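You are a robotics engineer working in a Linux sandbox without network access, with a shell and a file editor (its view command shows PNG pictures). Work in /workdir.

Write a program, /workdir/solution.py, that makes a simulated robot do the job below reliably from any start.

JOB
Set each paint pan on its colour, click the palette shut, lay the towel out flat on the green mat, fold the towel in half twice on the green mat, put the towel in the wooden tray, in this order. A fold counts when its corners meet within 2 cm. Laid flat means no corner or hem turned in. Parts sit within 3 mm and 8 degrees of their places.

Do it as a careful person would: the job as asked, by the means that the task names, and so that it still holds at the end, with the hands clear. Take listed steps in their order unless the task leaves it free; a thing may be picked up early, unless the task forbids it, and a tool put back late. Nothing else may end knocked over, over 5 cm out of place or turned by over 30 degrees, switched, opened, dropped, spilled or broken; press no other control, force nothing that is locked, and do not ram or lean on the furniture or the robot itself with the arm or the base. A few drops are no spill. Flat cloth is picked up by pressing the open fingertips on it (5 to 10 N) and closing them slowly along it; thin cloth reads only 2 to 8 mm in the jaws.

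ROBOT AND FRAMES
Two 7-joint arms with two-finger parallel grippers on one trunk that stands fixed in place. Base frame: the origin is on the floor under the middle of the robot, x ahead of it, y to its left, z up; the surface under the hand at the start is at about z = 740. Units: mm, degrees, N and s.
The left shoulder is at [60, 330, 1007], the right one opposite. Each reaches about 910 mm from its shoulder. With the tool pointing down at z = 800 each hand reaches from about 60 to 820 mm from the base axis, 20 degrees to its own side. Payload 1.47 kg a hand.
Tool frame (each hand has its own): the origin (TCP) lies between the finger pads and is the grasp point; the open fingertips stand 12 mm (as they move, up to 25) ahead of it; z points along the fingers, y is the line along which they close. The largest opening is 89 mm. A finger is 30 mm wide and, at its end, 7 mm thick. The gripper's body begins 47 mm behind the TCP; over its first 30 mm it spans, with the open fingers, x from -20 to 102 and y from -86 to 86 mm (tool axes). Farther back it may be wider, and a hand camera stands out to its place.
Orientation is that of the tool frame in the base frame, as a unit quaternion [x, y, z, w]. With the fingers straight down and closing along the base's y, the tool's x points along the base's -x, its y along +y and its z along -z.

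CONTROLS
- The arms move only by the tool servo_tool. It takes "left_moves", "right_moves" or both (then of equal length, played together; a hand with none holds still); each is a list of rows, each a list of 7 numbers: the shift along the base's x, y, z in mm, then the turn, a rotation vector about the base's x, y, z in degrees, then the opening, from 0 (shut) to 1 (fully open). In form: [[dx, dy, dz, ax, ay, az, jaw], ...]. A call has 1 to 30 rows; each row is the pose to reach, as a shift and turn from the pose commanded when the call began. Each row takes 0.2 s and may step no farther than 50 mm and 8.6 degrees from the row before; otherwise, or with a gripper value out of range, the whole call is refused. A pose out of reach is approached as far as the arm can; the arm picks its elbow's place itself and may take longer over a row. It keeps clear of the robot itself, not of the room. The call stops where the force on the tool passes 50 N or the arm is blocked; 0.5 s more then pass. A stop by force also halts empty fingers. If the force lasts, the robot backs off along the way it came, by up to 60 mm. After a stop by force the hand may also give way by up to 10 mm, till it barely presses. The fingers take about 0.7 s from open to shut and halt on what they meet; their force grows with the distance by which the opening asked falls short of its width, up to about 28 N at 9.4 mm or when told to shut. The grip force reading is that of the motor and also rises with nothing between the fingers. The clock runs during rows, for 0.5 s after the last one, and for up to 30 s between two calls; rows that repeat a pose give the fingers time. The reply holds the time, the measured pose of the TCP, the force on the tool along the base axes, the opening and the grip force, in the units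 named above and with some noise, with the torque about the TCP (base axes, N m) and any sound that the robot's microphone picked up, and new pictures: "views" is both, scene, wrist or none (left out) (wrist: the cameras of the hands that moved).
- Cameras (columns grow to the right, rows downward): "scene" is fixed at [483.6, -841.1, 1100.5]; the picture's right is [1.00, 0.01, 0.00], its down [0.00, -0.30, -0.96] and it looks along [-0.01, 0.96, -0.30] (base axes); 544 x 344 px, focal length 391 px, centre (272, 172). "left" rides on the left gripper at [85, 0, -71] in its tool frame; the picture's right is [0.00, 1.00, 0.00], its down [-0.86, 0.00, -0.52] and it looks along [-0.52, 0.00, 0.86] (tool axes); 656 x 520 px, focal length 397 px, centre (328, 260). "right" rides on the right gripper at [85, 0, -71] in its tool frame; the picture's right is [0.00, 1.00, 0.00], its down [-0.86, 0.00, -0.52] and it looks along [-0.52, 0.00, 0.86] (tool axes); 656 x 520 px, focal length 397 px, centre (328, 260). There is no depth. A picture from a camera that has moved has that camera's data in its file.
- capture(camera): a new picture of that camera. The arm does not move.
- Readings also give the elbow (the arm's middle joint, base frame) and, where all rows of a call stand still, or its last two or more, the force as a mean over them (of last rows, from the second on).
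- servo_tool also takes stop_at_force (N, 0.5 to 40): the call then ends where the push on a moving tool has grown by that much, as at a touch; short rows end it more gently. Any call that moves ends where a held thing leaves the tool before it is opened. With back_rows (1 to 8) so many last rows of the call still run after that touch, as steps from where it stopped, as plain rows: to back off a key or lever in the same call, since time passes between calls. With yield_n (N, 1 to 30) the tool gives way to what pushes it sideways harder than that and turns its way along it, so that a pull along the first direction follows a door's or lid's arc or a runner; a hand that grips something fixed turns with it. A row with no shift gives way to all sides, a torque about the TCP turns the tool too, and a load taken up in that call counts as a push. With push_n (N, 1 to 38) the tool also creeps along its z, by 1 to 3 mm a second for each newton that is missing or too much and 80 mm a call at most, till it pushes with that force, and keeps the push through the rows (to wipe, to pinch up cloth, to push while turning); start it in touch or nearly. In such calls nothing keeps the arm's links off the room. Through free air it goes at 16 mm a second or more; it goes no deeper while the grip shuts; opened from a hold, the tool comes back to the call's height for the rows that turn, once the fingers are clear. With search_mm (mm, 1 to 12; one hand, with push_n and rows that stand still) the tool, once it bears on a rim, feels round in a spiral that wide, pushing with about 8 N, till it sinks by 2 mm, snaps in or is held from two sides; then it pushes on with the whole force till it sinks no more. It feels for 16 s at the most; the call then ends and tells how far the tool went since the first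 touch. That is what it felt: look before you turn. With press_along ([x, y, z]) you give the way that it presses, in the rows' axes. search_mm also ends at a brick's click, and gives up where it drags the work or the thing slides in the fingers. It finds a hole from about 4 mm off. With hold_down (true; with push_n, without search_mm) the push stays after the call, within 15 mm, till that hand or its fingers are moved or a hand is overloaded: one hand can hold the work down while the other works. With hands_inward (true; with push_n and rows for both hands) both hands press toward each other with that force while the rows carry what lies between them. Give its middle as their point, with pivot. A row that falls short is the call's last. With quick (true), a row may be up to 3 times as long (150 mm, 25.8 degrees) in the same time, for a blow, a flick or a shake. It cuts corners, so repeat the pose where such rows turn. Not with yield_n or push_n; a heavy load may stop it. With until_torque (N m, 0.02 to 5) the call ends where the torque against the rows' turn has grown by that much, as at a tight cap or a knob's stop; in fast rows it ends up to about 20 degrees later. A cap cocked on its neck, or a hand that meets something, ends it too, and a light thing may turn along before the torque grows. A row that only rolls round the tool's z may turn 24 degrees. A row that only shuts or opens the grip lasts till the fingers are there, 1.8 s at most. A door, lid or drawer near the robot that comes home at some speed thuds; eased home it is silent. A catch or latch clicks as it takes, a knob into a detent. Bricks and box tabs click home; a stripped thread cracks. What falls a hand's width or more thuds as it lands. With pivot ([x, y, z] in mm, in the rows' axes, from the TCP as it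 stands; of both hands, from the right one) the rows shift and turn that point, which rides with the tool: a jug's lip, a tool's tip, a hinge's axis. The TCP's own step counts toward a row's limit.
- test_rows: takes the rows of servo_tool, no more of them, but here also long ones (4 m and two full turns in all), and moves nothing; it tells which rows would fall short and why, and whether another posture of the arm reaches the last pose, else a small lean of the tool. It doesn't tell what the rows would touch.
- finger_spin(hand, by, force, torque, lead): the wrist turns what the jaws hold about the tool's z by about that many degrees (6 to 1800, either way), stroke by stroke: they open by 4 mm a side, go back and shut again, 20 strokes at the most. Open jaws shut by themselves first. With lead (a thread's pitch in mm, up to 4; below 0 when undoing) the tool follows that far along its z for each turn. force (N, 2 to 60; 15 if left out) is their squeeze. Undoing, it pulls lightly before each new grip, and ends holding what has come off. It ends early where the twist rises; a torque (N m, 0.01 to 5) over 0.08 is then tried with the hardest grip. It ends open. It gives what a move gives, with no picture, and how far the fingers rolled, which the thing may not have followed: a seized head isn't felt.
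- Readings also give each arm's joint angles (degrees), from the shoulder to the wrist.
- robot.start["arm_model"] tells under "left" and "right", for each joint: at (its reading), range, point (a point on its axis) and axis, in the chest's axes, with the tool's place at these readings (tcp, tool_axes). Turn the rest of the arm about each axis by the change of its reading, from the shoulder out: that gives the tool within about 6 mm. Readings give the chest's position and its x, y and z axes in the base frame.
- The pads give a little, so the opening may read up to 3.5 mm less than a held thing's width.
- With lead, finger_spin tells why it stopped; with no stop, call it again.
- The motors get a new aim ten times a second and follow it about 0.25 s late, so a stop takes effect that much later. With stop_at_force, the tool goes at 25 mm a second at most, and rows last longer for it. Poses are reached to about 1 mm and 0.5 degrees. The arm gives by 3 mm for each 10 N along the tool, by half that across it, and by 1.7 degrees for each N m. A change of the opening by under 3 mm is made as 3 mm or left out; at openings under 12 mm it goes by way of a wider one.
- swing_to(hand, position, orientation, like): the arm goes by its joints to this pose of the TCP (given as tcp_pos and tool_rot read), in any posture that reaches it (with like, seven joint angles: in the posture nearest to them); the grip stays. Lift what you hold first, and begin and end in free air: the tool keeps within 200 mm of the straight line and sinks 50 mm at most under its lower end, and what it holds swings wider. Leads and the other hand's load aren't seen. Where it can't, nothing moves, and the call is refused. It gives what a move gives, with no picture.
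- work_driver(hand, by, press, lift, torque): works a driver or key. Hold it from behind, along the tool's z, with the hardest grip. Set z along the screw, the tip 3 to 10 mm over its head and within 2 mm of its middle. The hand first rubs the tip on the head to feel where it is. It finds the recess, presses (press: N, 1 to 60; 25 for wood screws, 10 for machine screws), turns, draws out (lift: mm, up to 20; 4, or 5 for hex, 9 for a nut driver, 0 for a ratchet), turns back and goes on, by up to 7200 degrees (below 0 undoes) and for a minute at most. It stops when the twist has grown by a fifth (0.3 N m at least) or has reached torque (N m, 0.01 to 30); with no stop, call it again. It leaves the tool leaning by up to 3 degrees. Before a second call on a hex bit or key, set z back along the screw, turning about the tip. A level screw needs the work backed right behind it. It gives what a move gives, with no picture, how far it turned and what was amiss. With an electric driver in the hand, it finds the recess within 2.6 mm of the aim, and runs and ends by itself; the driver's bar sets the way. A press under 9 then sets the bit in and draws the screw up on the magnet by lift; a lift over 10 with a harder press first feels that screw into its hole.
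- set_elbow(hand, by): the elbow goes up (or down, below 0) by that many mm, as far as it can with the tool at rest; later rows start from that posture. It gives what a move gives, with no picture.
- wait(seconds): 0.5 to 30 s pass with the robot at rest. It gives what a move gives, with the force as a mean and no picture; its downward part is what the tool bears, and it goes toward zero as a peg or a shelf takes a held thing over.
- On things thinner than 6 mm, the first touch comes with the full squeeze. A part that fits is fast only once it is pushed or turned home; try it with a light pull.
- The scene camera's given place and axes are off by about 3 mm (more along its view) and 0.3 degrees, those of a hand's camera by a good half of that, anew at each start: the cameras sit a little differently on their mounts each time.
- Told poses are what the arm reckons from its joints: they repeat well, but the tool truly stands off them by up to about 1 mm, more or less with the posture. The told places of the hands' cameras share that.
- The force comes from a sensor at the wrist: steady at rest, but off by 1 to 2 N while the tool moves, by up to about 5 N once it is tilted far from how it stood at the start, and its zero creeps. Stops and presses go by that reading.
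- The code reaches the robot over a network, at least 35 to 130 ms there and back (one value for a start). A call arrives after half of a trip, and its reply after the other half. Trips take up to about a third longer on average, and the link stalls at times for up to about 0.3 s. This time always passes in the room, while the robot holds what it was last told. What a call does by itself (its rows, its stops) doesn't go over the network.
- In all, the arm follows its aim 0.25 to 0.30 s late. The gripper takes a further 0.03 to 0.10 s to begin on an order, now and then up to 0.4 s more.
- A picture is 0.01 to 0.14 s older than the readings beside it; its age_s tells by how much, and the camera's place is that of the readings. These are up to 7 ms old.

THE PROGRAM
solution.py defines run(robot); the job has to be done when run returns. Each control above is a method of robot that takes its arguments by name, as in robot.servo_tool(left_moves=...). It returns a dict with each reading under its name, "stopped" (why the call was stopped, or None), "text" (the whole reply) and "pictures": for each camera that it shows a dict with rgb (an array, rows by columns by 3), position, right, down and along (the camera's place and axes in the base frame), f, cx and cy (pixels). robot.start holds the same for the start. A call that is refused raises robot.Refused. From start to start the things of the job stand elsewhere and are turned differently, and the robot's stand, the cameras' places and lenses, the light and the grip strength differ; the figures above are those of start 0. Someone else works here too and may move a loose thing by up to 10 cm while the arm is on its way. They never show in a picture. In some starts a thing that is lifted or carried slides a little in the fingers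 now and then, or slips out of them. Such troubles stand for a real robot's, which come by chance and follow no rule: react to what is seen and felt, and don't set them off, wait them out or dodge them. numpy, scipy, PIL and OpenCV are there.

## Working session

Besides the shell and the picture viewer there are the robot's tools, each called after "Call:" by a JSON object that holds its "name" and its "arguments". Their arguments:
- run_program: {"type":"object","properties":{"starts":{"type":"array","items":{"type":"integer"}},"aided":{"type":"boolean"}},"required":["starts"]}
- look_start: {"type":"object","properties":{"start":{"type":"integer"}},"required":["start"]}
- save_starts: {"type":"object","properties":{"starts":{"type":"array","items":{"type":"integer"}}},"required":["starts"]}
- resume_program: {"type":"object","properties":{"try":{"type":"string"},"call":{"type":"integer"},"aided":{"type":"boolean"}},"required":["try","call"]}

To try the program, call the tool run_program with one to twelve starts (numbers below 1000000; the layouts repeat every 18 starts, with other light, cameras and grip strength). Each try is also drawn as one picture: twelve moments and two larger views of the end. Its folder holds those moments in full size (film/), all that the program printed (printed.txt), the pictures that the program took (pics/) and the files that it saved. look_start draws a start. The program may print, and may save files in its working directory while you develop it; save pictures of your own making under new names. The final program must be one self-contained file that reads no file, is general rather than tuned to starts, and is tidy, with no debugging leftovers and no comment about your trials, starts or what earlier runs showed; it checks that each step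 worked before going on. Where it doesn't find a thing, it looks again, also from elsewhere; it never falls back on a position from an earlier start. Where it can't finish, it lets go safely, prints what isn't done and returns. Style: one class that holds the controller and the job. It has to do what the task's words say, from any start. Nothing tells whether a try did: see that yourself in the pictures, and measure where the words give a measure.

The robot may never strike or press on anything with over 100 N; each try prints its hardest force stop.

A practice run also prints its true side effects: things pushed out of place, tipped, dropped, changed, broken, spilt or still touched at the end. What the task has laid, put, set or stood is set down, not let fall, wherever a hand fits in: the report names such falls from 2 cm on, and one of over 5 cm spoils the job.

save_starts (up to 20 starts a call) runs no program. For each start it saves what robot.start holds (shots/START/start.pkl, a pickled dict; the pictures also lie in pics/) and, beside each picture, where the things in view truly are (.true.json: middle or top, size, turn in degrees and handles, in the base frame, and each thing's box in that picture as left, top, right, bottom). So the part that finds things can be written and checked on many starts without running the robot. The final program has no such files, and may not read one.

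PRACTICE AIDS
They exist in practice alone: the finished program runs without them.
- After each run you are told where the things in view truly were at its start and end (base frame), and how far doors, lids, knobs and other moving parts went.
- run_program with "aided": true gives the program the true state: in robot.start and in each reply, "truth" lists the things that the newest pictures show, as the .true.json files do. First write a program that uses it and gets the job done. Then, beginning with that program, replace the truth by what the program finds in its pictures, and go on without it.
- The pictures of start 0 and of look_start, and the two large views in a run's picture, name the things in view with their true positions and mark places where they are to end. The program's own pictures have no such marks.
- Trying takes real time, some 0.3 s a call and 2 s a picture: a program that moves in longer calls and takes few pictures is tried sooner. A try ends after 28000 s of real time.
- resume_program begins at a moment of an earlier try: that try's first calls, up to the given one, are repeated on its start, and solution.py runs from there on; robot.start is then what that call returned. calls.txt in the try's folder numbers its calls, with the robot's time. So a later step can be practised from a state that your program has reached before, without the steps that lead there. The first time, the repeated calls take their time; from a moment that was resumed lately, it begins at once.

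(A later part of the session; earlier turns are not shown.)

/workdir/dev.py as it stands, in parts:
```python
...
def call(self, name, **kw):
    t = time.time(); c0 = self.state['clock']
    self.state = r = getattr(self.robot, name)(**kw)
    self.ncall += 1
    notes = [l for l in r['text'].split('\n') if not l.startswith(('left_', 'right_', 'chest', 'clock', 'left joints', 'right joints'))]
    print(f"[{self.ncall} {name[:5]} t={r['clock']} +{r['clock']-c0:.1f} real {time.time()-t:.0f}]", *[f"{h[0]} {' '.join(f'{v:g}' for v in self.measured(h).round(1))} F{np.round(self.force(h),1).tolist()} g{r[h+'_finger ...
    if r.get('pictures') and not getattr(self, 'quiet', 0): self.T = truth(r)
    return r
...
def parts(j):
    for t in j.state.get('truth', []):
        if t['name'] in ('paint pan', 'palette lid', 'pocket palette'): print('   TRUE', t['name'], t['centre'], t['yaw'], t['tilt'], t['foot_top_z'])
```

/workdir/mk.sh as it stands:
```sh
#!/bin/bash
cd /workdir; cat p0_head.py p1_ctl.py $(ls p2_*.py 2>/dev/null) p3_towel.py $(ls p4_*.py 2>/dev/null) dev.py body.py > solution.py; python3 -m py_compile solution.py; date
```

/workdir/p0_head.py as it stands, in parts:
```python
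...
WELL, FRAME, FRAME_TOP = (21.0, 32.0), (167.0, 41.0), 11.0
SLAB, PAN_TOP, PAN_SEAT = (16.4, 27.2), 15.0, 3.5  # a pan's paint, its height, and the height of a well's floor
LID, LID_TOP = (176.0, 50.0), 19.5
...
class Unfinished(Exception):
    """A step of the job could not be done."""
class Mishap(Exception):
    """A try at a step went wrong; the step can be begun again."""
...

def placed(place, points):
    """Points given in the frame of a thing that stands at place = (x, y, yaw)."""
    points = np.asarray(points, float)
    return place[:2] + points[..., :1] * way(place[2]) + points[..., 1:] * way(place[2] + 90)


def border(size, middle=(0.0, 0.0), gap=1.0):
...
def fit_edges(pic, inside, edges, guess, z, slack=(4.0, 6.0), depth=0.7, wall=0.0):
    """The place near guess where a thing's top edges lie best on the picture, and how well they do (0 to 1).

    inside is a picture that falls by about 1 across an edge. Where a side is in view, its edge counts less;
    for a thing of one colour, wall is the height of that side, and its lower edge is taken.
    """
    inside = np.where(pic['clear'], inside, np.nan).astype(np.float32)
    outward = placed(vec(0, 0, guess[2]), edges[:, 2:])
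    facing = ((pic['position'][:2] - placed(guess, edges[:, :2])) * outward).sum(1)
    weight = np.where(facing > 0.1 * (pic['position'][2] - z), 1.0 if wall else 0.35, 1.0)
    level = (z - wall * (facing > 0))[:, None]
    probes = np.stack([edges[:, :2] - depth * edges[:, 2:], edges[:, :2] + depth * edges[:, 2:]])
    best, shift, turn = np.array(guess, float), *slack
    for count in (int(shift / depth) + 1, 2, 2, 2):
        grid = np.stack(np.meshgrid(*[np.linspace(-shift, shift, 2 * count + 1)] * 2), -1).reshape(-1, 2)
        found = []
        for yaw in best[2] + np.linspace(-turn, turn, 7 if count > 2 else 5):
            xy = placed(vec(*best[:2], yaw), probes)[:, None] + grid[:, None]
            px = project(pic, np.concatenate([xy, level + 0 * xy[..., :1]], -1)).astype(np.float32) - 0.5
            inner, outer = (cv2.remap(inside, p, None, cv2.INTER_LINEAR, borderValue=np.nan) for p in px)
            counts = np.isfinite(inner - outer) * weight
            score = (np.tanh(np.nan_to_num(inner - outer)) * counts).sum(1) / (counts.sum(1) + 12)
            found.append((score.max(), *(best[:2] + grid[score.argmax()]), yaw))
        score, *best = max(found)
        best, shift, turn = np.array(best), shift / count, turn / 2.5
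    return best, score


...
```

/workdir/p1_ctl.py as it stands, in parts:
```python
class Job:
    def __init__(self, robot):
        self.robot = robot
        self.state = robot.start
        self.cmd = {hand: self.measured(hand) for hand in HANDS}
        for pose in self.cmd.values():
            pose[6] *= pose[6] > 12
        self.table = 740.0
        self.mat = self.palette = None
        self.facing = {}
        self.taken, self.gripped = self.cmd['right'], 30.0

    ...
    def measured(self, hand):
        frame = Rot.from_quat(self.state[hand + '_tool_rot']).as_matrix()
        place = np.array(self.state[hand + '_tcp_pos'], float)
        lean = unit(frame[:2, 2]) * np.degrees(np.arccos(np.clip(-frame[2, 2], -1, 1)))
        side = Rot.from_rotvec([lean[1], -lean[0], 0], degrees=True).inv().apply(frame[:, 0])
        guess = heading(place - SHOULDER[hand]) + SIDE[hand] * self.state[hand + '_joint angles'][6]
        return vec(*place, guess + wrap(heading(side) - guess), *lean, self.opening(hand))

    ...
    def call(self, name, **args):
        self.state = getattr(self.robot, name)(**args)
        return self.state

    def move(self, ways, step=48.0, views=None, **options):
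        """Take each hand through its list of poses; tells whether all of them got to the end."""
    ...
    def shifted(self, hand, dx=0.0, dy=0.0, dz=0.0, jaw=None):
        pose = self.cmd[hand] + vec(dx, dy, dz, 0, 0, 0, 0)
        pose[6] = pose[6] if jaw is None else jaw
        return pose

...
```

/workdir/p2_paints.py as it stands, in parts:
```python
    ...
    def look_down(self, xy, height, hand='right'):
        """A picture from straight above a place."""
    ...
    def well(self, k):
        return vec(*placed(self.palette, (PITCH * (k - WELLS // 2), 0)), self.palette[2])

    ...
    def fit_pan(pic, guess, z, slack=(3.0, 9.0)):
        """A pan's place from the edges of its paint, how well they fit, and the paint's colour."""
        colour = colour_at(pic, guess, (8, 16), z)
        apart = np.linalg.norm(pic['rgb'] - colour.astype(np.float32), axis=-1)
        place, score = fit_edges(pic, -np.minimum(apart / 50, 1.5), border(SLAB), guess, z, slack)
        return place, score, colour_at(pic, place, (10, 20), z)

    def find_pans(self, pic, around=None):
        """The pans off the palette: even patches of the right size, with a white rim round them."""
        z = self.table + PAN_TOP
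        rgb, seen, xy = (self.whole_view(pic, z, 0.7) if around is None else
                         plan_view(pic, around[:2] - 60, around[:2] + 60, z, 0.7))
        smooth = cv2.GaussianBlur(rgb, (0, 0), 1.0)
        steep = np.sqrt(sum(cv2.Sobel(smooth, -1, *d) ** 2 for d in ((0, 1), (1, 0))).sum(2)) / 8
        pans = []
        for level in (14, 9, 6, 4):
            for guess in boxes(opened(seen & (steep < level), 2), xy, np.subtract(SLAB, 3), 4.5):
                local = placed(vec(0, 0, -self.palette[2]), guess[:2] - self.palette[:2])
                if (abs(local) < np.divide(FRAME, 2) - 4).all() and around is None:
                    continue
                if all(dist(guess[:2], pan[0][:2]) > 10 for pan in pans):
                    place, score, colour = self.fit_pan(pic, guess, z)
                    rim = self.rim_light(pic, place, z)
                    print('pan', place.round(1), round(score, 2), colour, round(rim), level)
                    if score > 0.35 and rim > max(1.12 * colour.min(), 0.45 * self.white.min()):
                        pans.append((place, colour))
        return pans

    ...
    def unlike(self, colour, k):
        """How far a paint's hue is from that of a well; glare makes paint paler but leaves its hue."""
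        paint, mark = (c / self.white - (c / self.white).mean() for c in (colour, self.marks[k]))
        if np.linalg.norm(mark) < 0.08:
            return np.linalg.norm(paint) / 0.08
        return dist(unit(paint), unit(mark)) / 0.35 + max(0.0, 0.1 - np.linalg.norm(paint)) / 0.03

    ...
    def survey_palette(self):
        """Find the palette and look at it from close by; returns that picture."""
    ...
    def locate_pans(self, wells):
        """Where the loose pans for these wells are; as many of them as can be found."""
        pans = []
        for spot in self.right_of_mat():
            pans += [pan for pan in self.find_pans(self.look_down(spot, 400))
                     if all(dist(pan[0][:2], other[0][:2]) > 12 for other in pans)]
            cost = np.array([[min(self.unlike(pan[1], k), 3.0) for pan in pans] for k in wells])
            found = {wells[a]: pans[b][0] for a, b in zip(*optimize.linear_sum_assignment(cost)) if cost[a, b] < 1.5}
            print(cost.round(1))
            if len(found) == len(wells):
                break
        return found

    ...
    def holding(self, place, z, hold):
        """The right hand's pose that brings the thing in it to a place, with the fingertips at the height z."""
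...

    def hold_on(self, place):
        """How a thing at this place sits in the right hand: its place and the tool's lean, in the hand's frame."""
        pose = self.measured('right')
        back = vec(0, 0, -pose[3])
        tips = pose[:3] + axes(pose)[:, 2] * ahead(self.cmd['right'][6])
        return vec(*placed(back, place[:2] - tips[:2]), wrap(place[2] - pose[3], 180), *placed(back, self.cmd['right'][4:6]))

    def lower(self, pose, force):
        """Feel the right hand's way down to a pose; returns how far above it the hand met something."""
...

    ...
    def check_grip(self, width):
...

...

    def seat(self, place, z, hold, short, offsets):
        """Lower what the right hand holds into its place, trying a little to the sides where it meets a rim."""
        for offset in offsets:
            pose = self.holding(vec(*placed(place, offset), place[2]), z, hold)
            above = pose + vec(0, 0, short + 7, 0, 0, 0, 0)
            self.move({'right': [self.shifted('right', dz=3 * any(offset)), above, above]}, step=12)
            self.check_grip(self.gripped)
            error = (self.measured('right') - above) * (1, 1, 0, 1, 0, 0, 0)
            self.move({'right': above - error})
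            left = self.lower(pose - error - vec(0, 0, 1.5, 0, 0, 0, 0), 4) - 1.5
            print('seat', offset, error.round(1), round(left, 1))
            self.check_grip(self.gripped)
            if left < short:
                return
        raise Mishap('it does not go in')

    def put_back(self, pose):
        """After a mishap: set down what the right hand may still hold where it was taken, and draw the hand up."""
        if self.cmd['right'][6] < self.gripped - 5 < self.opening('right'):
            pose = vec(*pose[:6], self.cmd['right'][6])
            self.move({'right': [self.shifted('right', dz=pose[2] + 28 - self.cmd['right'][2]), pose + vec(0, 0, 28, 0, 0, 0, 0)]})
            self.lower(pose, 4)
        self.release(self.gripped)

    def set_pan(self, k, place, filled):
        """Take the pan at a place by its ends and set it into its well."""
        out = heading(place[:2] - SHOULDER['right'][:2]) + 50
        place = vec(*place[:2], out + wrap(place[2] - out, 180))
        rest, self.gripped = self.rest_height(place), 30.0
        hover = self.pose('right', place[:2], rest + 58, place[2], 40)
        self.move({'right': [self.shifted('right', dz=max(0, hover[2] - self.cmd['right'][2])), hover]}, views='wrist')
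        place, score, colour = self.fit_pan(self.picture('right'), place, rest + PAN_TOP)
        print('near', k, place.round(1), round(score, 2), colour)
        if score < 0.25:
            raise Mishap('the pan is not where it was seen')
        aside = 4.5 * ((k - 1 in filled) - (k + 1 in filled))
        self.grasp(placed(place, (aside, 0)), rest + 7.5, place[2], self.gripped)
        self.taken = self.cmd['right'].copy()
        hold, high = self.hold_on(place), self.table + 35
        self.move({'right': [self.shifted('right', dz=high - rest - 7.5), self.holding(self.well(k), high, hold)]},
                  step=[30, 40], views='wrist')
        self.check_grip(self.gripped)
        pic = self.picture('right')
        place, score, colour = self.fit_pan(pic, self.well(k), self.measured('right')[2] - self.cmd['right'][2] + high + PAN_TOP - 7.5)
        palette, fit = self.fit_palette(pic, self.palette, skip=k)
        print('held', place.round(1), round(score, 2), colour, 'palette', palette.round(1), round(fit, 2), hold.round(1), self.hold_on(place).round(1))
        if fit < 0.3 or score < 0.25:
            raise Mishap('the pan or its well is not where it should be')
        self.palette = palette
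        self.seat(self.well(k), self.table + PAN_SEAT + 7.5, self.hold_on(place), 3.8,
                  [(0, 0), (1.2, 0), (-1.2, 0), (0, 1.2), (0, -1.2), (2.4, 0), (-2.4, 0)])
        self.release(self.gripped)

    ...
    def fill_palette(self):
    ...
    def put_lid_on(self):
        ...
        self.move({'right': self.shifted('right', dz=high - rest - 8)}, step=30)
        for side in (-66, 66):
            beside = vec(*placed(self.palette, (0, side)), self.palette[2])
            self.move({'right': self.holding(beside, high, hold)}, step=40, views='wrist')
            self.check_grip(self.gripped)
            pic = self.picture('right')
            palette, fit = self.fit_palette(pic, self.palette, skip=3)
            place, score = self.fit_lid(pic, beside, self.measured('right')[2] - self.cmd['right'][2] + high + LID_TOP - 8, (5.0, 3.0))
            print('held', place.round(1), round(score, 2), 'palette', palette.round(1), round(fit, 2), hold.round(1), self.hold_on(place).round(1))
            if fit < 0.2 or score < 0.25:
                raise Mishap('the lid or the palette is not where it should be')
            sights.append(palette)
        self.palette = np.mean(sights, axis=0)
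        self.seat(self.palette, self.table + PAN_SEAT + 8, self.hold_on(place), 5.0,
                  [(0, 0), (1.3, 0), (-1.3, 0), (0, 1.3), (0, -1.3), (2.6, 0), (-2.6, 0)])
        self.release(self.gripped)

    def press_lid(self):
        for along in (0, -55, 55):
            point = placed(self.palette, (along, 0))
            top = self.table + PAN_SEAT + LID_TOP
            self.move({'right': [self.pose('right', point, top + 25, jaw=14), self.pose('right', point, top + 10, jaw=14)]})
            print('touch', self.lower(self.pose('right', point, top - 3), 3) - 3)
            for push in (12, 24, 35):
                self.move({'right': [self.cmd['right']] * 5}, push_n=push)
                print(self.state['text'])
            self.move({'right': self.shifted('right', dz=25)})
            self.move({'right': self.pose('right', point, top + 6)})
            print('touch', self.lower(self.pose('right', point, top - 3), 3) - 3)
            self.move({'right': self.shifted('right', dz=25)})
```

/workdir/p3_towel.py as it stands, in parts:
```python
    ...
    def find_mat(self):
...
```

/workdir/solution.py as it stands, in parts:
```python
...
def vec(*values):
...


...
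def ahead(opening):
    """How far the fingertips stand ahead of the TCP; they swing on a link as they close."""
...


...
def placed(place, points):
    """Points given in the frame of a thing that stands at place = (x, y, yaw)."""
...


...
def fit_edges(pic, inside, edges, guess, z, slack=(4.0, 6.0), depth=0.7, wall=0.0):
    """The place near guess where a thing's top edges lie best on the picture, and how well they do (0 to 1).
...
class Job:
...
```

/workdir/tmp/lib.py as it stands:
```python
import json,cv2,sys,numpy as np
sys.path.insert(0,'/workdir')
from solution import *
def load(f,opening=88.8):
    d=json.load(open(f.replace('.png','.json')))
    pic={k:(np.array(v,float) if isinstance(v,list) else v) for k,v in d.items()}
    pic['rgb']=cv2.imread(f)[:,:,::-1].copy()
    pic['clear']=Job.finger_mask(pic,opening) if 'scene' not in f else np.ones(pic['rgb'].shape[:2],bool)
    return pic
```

View /workdir/tmp/m.png

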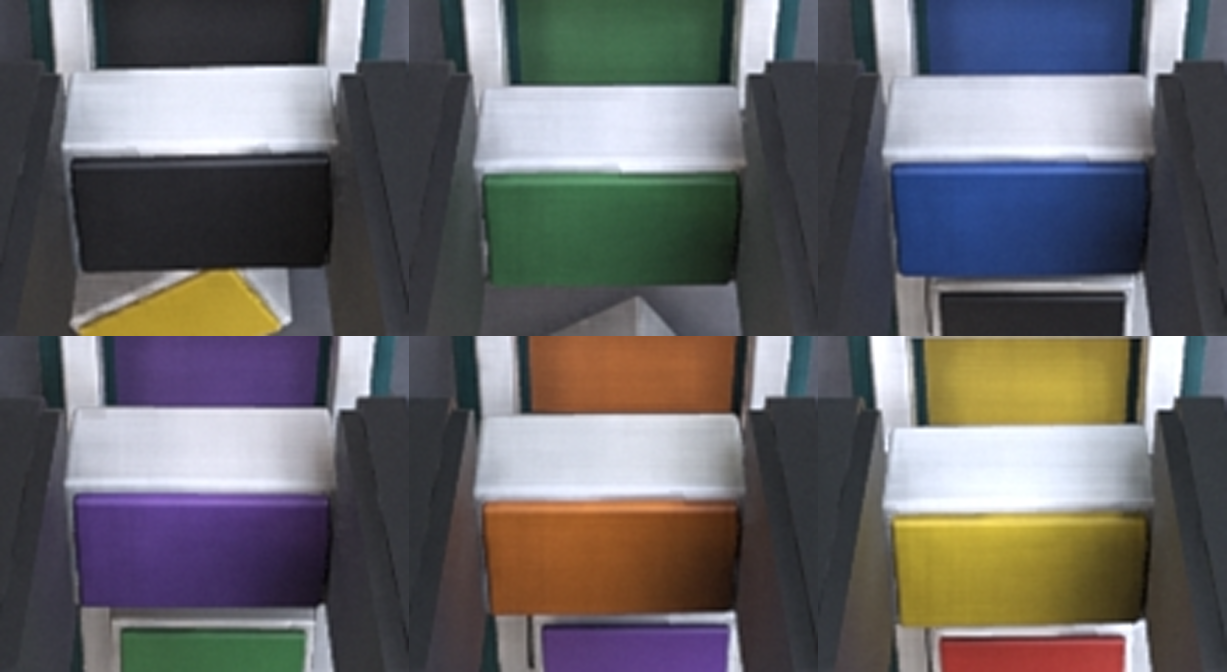

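```bash
cd /workdir; cat > tmp/t5.py <<'E'
import sys; sys.path.insert(0,'tmp')
from lib import *
import re
j=Job.__new__(Job); j.table=740.
names=['015','033','050','082','099','109','126']
tool=[(464,-176.4,800.3,90.2),(463.4,-152.1,799.8,89.8),(464.4,-128.4,800.3,90.2)]
L=open('runs/048_start0/printed.txt').read().split('\n')
rows=[]
for i,l in enumerate(L):
    if l.startswith('held') and len(rows)<7:
        rows.append([float(v) for v in re.search(r'\] r (\S+) (\S+) (\S+) (\S+)',L[i-1]).groups()])
def side(pic,guess,z):
    run=np.linspace(-11,11,12); up=np.linspace(7,13,7)
    edges=np.array([(8.3,y,1,0,0) for y in run]+[(7.0,y,-1,0,13.6) for y in run]+[(8.0,s*15,0,s,h) for h in up for s in (-1,1)])
    white=np.log(pic['rgb'].min(2)+25.0)/0.4
    return fit_edges(dict(pic,clear=True),white,edges[:,:4],guess,z+edges[:,4],(5.0,0.0),0.5)
for k,(n,t) in enumerate(zip(names,rows)):
    pic=load(f'runs/048_start0/pics/{n}_right.png',30)
    tips=t[2]-ahead(18)
    z=t[2]-ahead(30)-7.5
    g=vec(*placed(vec(*t[:2],t[3]),(-3,0)),t[3])
    p,s=side(pic,g,z)
    print(k,round(z,1),placed(vec(0,0,-t[3]),p[:2]-t[:2]).round(2),round(s,2))
E
python3 tmp/t5.py; python3 -c "
import sys; sys.path.insert(0,'.')
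from solution import *
print(ahead(18),ahead(30),ahead(40))"; grep -B1 -E "^seat .* [01]\.[0-9]$" runs/048_start0/printed.txt | cut -c1-90
```

```text
0 768.1 [-1.75  0.96] 0.65
1 767.6 [-4.93  0.73] 0.63
2 768.1 [-3.34  1.02] 0.64
3 768.5 [-2.48  0.85] 0.62
4 766.8 [-4.53  0.91] 0.63
5 767.7 [-3.28  0.63] 0.61
6 768.0 [-5.16  0.91] 0.61
24.99990909083396 24.66068056656448 23.86826524030637
[20 servo t=42.8 +1.9 real 3] r 465.5 -177.2 776.9 89.2 -0.2 0 30.4 F[0.2,0.0,0.5] g29 q[4
seat (-1.2, 0) [-0.1  0.4 -0.  -0.2 -0.   0.   0. ] 0.9
--
[34 servo t=62.0 +1.8 real 3] r 465.5 -151.2 776.9 89.7 0.2 -0.2 30 F[0.2,-0.2,0.8] g28 q[
seat (-1.2, 0) [-0.5 -0.6 -0.  -0.1  0.  -0.   0. ] 0.9
--
[60 servo t=98.8 +1.8 real 3] r 466.6 -130.4 777.2 90.1 -0.1 0.4 30 F[-0.4,0.0,0.5] g28 q[
seat (-2.4, 0) [ 0.4 -0.4  0.  -0.5  0.   0.   0. ] 1.2
--
[74 servo t=120.2 +1.9 real 2] r 467 -106.1 777.6 91 -0.4 -0.1 30 F[-0.3,0.2,0.8] g28 q[44
seat (-1.2, 0) [-0.1 -0.6 -0.   0.1 -0.  -0.   0. ] 1.6
--
[82 servo t=133.2 +1.9 real 3] r 467.2 -80.9 777.2 90.6 0.2 0 30 F[-0.4,-0.1,0.5] g28 q[47
seat (0, 0) [ 0.4 -0.1 -0.  -0.1  0.   0.   0. ] 1.2
--
[96 servo t=153.1 +1.8 real 3] r 466.5 -60.2 777.5 90.3 -0.1 -0.1 30 F[0.0,0.5,0.6] g28 q[
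seat (-1.2, 0) [-0.3 -0.2  0.   0.1 -0.  -0.   0. ] 1.5
--
[113 servo t=177.2 +1.8 real 3] r 466.4 -34.3 777 88.1 0 0.2 30 F[-0.2,0.0,0.7] g28 q[50,2
seat (0, 1.2) [-0.5 -0.1  0.   0.3 -0.   0.   0. ] 1.0
```

```bash
cd /workdir; grep -n -i "heard" runs/*/printed.txt | cut -c1-260 | head -30; sed -n '/^lid near/,$p' runs/048_start0/printed.txt | grep -E "^\[" | cut -c1-170 | head -24
```

```text
runs/048_start0/printed.txt:265:[131 servo t=209.1 +1.7 real 3] r 467.1 -107.9 789.1 90.2 -0 0.2 15.6 F[-7.3,-4.1,22.5] g4 q[45,16,-16,-67] heard: snap
runs/048_start0/printed.txt:288:heard: snap
[119 servo t=189.8 +3.0 real 3] r 596.4 -257.3 768.4 2.4 -0.2 -0.1 59.2 F[0.1,0.1,0.7] g0 q[37,34,-32,-12]
[120 servo t=191.0 +1.2 real 2] r 596.3 -257.6 770.4 2.1 -0.2 -0.1 50 F[-0.2,0.0,0.4] g28 q[37,34,-32,-12]
[121 servo t=192.1 +1.1 real 2] r 596.1 -257.6 801.3 2.1 -0.2 -0.1 50 F[-0.1,0.0,-0.2] g28 q[40,31,-35,-11]
[122 servo t=195.1 +3.0 real 6] r 532.1 -91 803.4 90 0.1 -0.4 50 F[-0.4,0.1,-0.3] g28 q[42,25,-16,-69]
[123 servo t=196.7 +1.6 real 3] r 399.7 -92 803.2 90.4 0.1 -0.4 50 F[0.1,0.5,0.1] g27 q[50,6,-15,-57]
[124 servo t=199.1 +2.4 real 4] r 466.9 -95.5 786.3 90.4 0.1 -0.4 50 F[-0.1,0.3,-0.3] g28 q[47,17,-17,-66]
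[125 servo t=199.9 +0.8 real 1] r 466.8 -94.4 787.8 90.4 0.1 -0.4 50 F[-0.1,0.0,-0.1] g28 q[47,17,-17,-66]
[126 servo t=201.6 +1.7 real 3] r 466.6 -94.1 780.2 90.3 0.2 -0.5 50 F[0.1,0.0,-0.1] g28 q[47,18,-17,-66] stopped in row 5 (right hand): the force on the tool changed by 
[127 servo t=203.1 +1.5 real 2] r 466.1 -95 825 90.3 0.2 -0.5 59.2 F[-0.2,0.5,0.1] g0 q[48,12,-18,-63]
[128 servo t=204.1 +1.0 real 1] r 465.9 -108.9 798.3 90.2 -0 0.2 14 F[-0.2,0.2,0.1] g0 q[46,15,-17,-67]
[129 servo t=205.7 +1.6 real 2] r 465.4 -108.5 790.7 90.2 0 0 14 F[0.0,0.1,0.8] g0 q[45,16,-17,-67] stopped in row 5 (right hand): the force on the tool changed by as muc
[130 servo t=207.4 +1.7 real 3] r 466.7 -107.9 790.5 90.2 0.1 0.1 14.4 F[-3.1,-1.6,10.4] g0 q[45,16,-16,-67]
[131 servo t=209.1 +1.7 real 3] r 467.1 -107.9 789.1 90.2 -0 0.2 15.6 F[-7.3,-4.1,22.5] g4 q[45,16,-16,-67] heard: snap
[132 servo t=210.7 +1.6 real 3] r 467.9 -107.4 788.9 90.2 -0.1 0.2 16 F[-10.1,-6.0,33.5] g5 q[45,16,-16,-68]
[133 servo t=211.7 +1.0 real 2] r 464.9 -108.3 796.6 90.3 0 0 14 F[-0.2,0.1,0.0] g0 q[45,15,-16,-67] stopped in row 1 (right hand): the held thing left the tool; the comm
[134 servo t=212.5 +0.8 real 1] r 466.4 -108.1 793.9 90.2 -0 0.2 14 F[0.0,0.3,0.2] g0 q[45,15,-16,-67]
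[135 servo t=213.9 +1.4 real 2] r 466.3 -108.4 789.5 90.2 0 0 14 F[-0.3,0.2,0.9] g0 q[45,16,-16,-67] stopped in row 3 (right hand): the force on the tool changed by as mu
[136 servo t=214.8 +0.9 real 2] r 465.5 -108.5 814.8 90.2 -0 0.2 14 F[0.0,-0.2,0.3] g0 q[45,12,-17,-66]
[137 servo t=216.1 +1.3 real 1] r 466.3 -163.2 798.1 90.2 -0 0.2 14 F[-0.2,0.2,0.4] g0 q[41,11,-18,-72]
[138 servo t=217.8 +1.7 real 2] r 466.5 -163.2 789.7 90.2 0 0 14 F[-0.5,0.1,1.1] g0 q[40,12,-17,-73] stopped in row 5 (right hand): the force on the tool changed by as mu
[139 servo t=219.4 +1.6 real 3] r 467 -163 789.4 90.2 0.1 0.1 14.4 F[-3.4,-1.6,10.5] g1 q[40,12,-17,-73]
[140 servo t=221.1 +1.7 real 3] r 468.2 -162.7 789 90.2 -0 0.2 15.6 F[-7.5,-4.0,22.9] g3 q[40,13,-17,-73]
[141 servo t=222.7 +1.6 real 3] r 469.1 -162 788.6 90.2 0.1 0.2 16 F[-9.9,-5.9,33.4] g4 q[40,13,-17,-73]
[142 servo t=223.9 +1.2 real 2] r 466.1 -162.9 797.5 90.2 -0 0.2 14 F[-0.1,0.1,0.2] g0 q[40,11,-17,-72] stopped in row 1 (right hand): the held thing left the tool; the c
```

```bash
cd /workdir; python3 - <<'E'
import re
s=open('p0_head.py').read()
s=s.replace("SLAB, PAN_TOP, PAN_SEAT = (16.4, 27.2), 15.0, 3.5  #","SLAB, PAN_TOP, PAN_SEAT = (16.4, 27.2), 15.0, 5.0  #")
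s=s.replace("\n\n\n\n\ndef placed","\n\n\ndef placed")
s=s.replace("""        for yaw in best[2] + np.linspace(-turn, turn, 7 if count > 2 else 5):""","""        for yaw in best[2] + np.unique(np.linspace(-turn, turn, 7 if count > 2 else 5)):""")
open('p0_head.py','w').write(s)
s=open('p2_paints.py').read()
s=s.replace("""    def find_pans(self, pic, around=None):""",'''    def fit_held_pan(self, pic, guess, z):
        """The place of the pan in the fingers, whose foot is at z, from the white side that faces the camera."""
        edges = np.array([row for y in np.linspace(-11, 11, 12) for row in ((8.3, y, 1, 0, 0), (7.0, y, -1, 0, 13.6))]
                         + [(8.0, 15 * s, 0, s, h) for h in np.linspace(7, 13, 7) for s in (-1, 1)])
        white = np.log(pic['rgb'].min(2) + 25.0) / 0.4
        return fit_edges(dict(pic, clear=True), white, edges[:, :4], guess, z + edges[:, 4], (6.0, 0.0), 0.5)

    def find_pans(self, pic, around=None):''')
s=s.replace("""                    if score > 0.35 and rim > max(1.12 * colour.min(), 0.45 * self.white.min()):
                        pans.append((place, colour))""","""                    grey = np.ptp(colour) < 0.2 * colour.max()
                    if score > 0.28 and rim > max((1.5 if grey else 0.85) * colour.min(), 0.5 * self.white.min()):
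                        pans.append((place, colour, score))""")
s=s.replace("""min(self.unlike(pan[1], k), 3.0) for pan in pans]""","""min(self.unlike(pan[1], k) - pan[2], 3.0) for pan in pans]""")
s=s.replace("if cost[a, b] < 1.5}","if cost[a, b] < 1.0}")
s=s.replace("""            print(cost.round(1))
""","""            print({k: (p.round(1).tolist(), round(cost[wells.index(k)].min(), 1)) for k, p in found.items()})
""")
a=s.index("    def seat("); b=s.index("    def put_back(")
s=s[:a]+'''    def seat(self, place, z, hold, short, force):
        """Lower what the right hand holds into its place, trying a little to the sides where it meets a rim."""
        for offset in ((0, 0), (-1.2, 0), (1.2, 0), (0, 1.2), (0, -1.2), (-2.4, 0), (2.4, 0), (-1.6, 1.8), (1.6, -1.8)):
            pose = self.holding(vec(*placed(place, offset), place[2]), z, hold)
            above = pose + vec(0, 0, 2 * short + 4, 0, 0, 0, 0)
            self.move({'right': [self.shifted('right', dz=3 * any(offset)), above, above]}, step=12)
            self.check_grip(self.gripped)
            left = self.lower(pose - vec(0, 0, 1.0, 0, 0, 0, 0), force) - 1.0
            print('seat', offset, round(left, 1))
            self.check_grip(self.gripped)
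            if left < short:
                return
        raise Mishap('it does not go in')

'''+s[b:]
s=s.replace("""        place, score, colour = self.fit_pan(pic, self.well(k), self.measured('right')[2] - self.cmd['right'][2] + high + PAN_TOP - 7.5)
""","""        pose = self.measured('right')
        place, score = self.fit_held_pan(pic, vec(*self.well(k)[:2], pose[3]), pose[2] - ahead(self.gripped) - 7.5)
""")
s=s.replace("print('held', place.round(1), round(score, 2), colour, 'palette'","print('held', place.round(1), round(score, 2), 'palette'")
s=s.replace("""self.hold_on(place), 3.8,
                  [(0, 0), (1.2, 0), (-1.2, 0), (0, 1.2), (0, -1.2), (2.4, 0), (-2.4, 0)])""","self.hold_on(place), 2.6, 4)")
s=s.replace("""self.hold_on(place), 5.0,
                  [(0, 0), (1.3, 0), (-1.3, 0), (0, 1.3), (0, -1.3), (2.6, 0), (-2.6, 0)])""","self.hold_on(place), 5.0, 8)")
a=s.index("    def press_lid(")
s=s[:a]+'''    def feel(self, xy, high, low):
        """The height at which the right hand's shut fingertips meet something, coming down from high."""
        self.move({'right': [self.pose('right', xy, high + 15, jaw=0), self.pose('right', xy, high, jaw=0)]})
        return low + self.lower(self.pose('right', xy, low), 3)

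    def press_lid(self):
        """Press the lid that lies on the palette until it snaps home."""
        top = self.table + PAN_SEAT + LID_TOP
        self.heard = ''
        for along, push in ((0, 26), (-45, 26), (45, 26), (0, 38)):
            height = self.feel(placed(self.palette, (along, 0)), top + 12, top - 4) - top
            print('lid top', height)
            if -3 < height < 8:
                self.move({'right': [self.cmd['right']] * 7}, push_n=push)
            self.move({'right': self.shifted('right', dz=25)})
            if not -3 < height < 8:
                raise Mishap('the lid does not lie on the palette')
            if 'snap' in self.heard or 'click' in self.heard:
                return
        raise Mishap('the lid does not snap shut')

    def shut_palette(self):
        for _ in range(5):
            try:
                self.put_lid_on()
                return self.press_lid()
            except Mishap as mishap:
                print('MISHAP', mishap)
                self.put_back(self.taken)
                self.survey_palette()
        raise Unfinished('the palette is not shut')
'''
open('p2_paints.py','w').write(s)
s=open('p1_ctl.py').read()
s=s.replace("""        self.state = getattr(self.robot, name)(**args)
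""","""        self.state = getattr(self.robot, name)(**args)
        self.heard += ' '.join(line for line in self.state['text'].split('\\n') if line.startswith('heard'))
""")
s=s.replace("        self.facing = {}\n","        self.facing, self.heard = {}, ''\n")
open('p1_ctl.py','w').write(s)
s=open('dev.py').read()
s=s.replace("    self.ncall += 1\n","    self.ncall += 1\n    self.heard += ' '.join(line for line in self.state['text'].split('\\n') if line.startswith('heard'))\n")
s=s.replace("""    notes = [l for l in r['text'].split('\\n') if""","""    notes = [l[:70] for l in r['text'].split('\\n') if""")
open('dev.py','w').write(s)
E
cat > body.py <<'E'

def run(robot):
    j = Job(robot); j.quiet = 1
    j.find_mat()
    try:
        j.fill_palette(); parts(j)
        j.shut_palette()
    except Unfinished as e:
        print('UNFINISHED', e)
    j.look_down(j.palette[:2] + (60, -60), 400); parts(j)
    print('\n' * 60)
E
./mk.sh
```

```text
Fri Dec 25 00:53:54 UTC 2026
```

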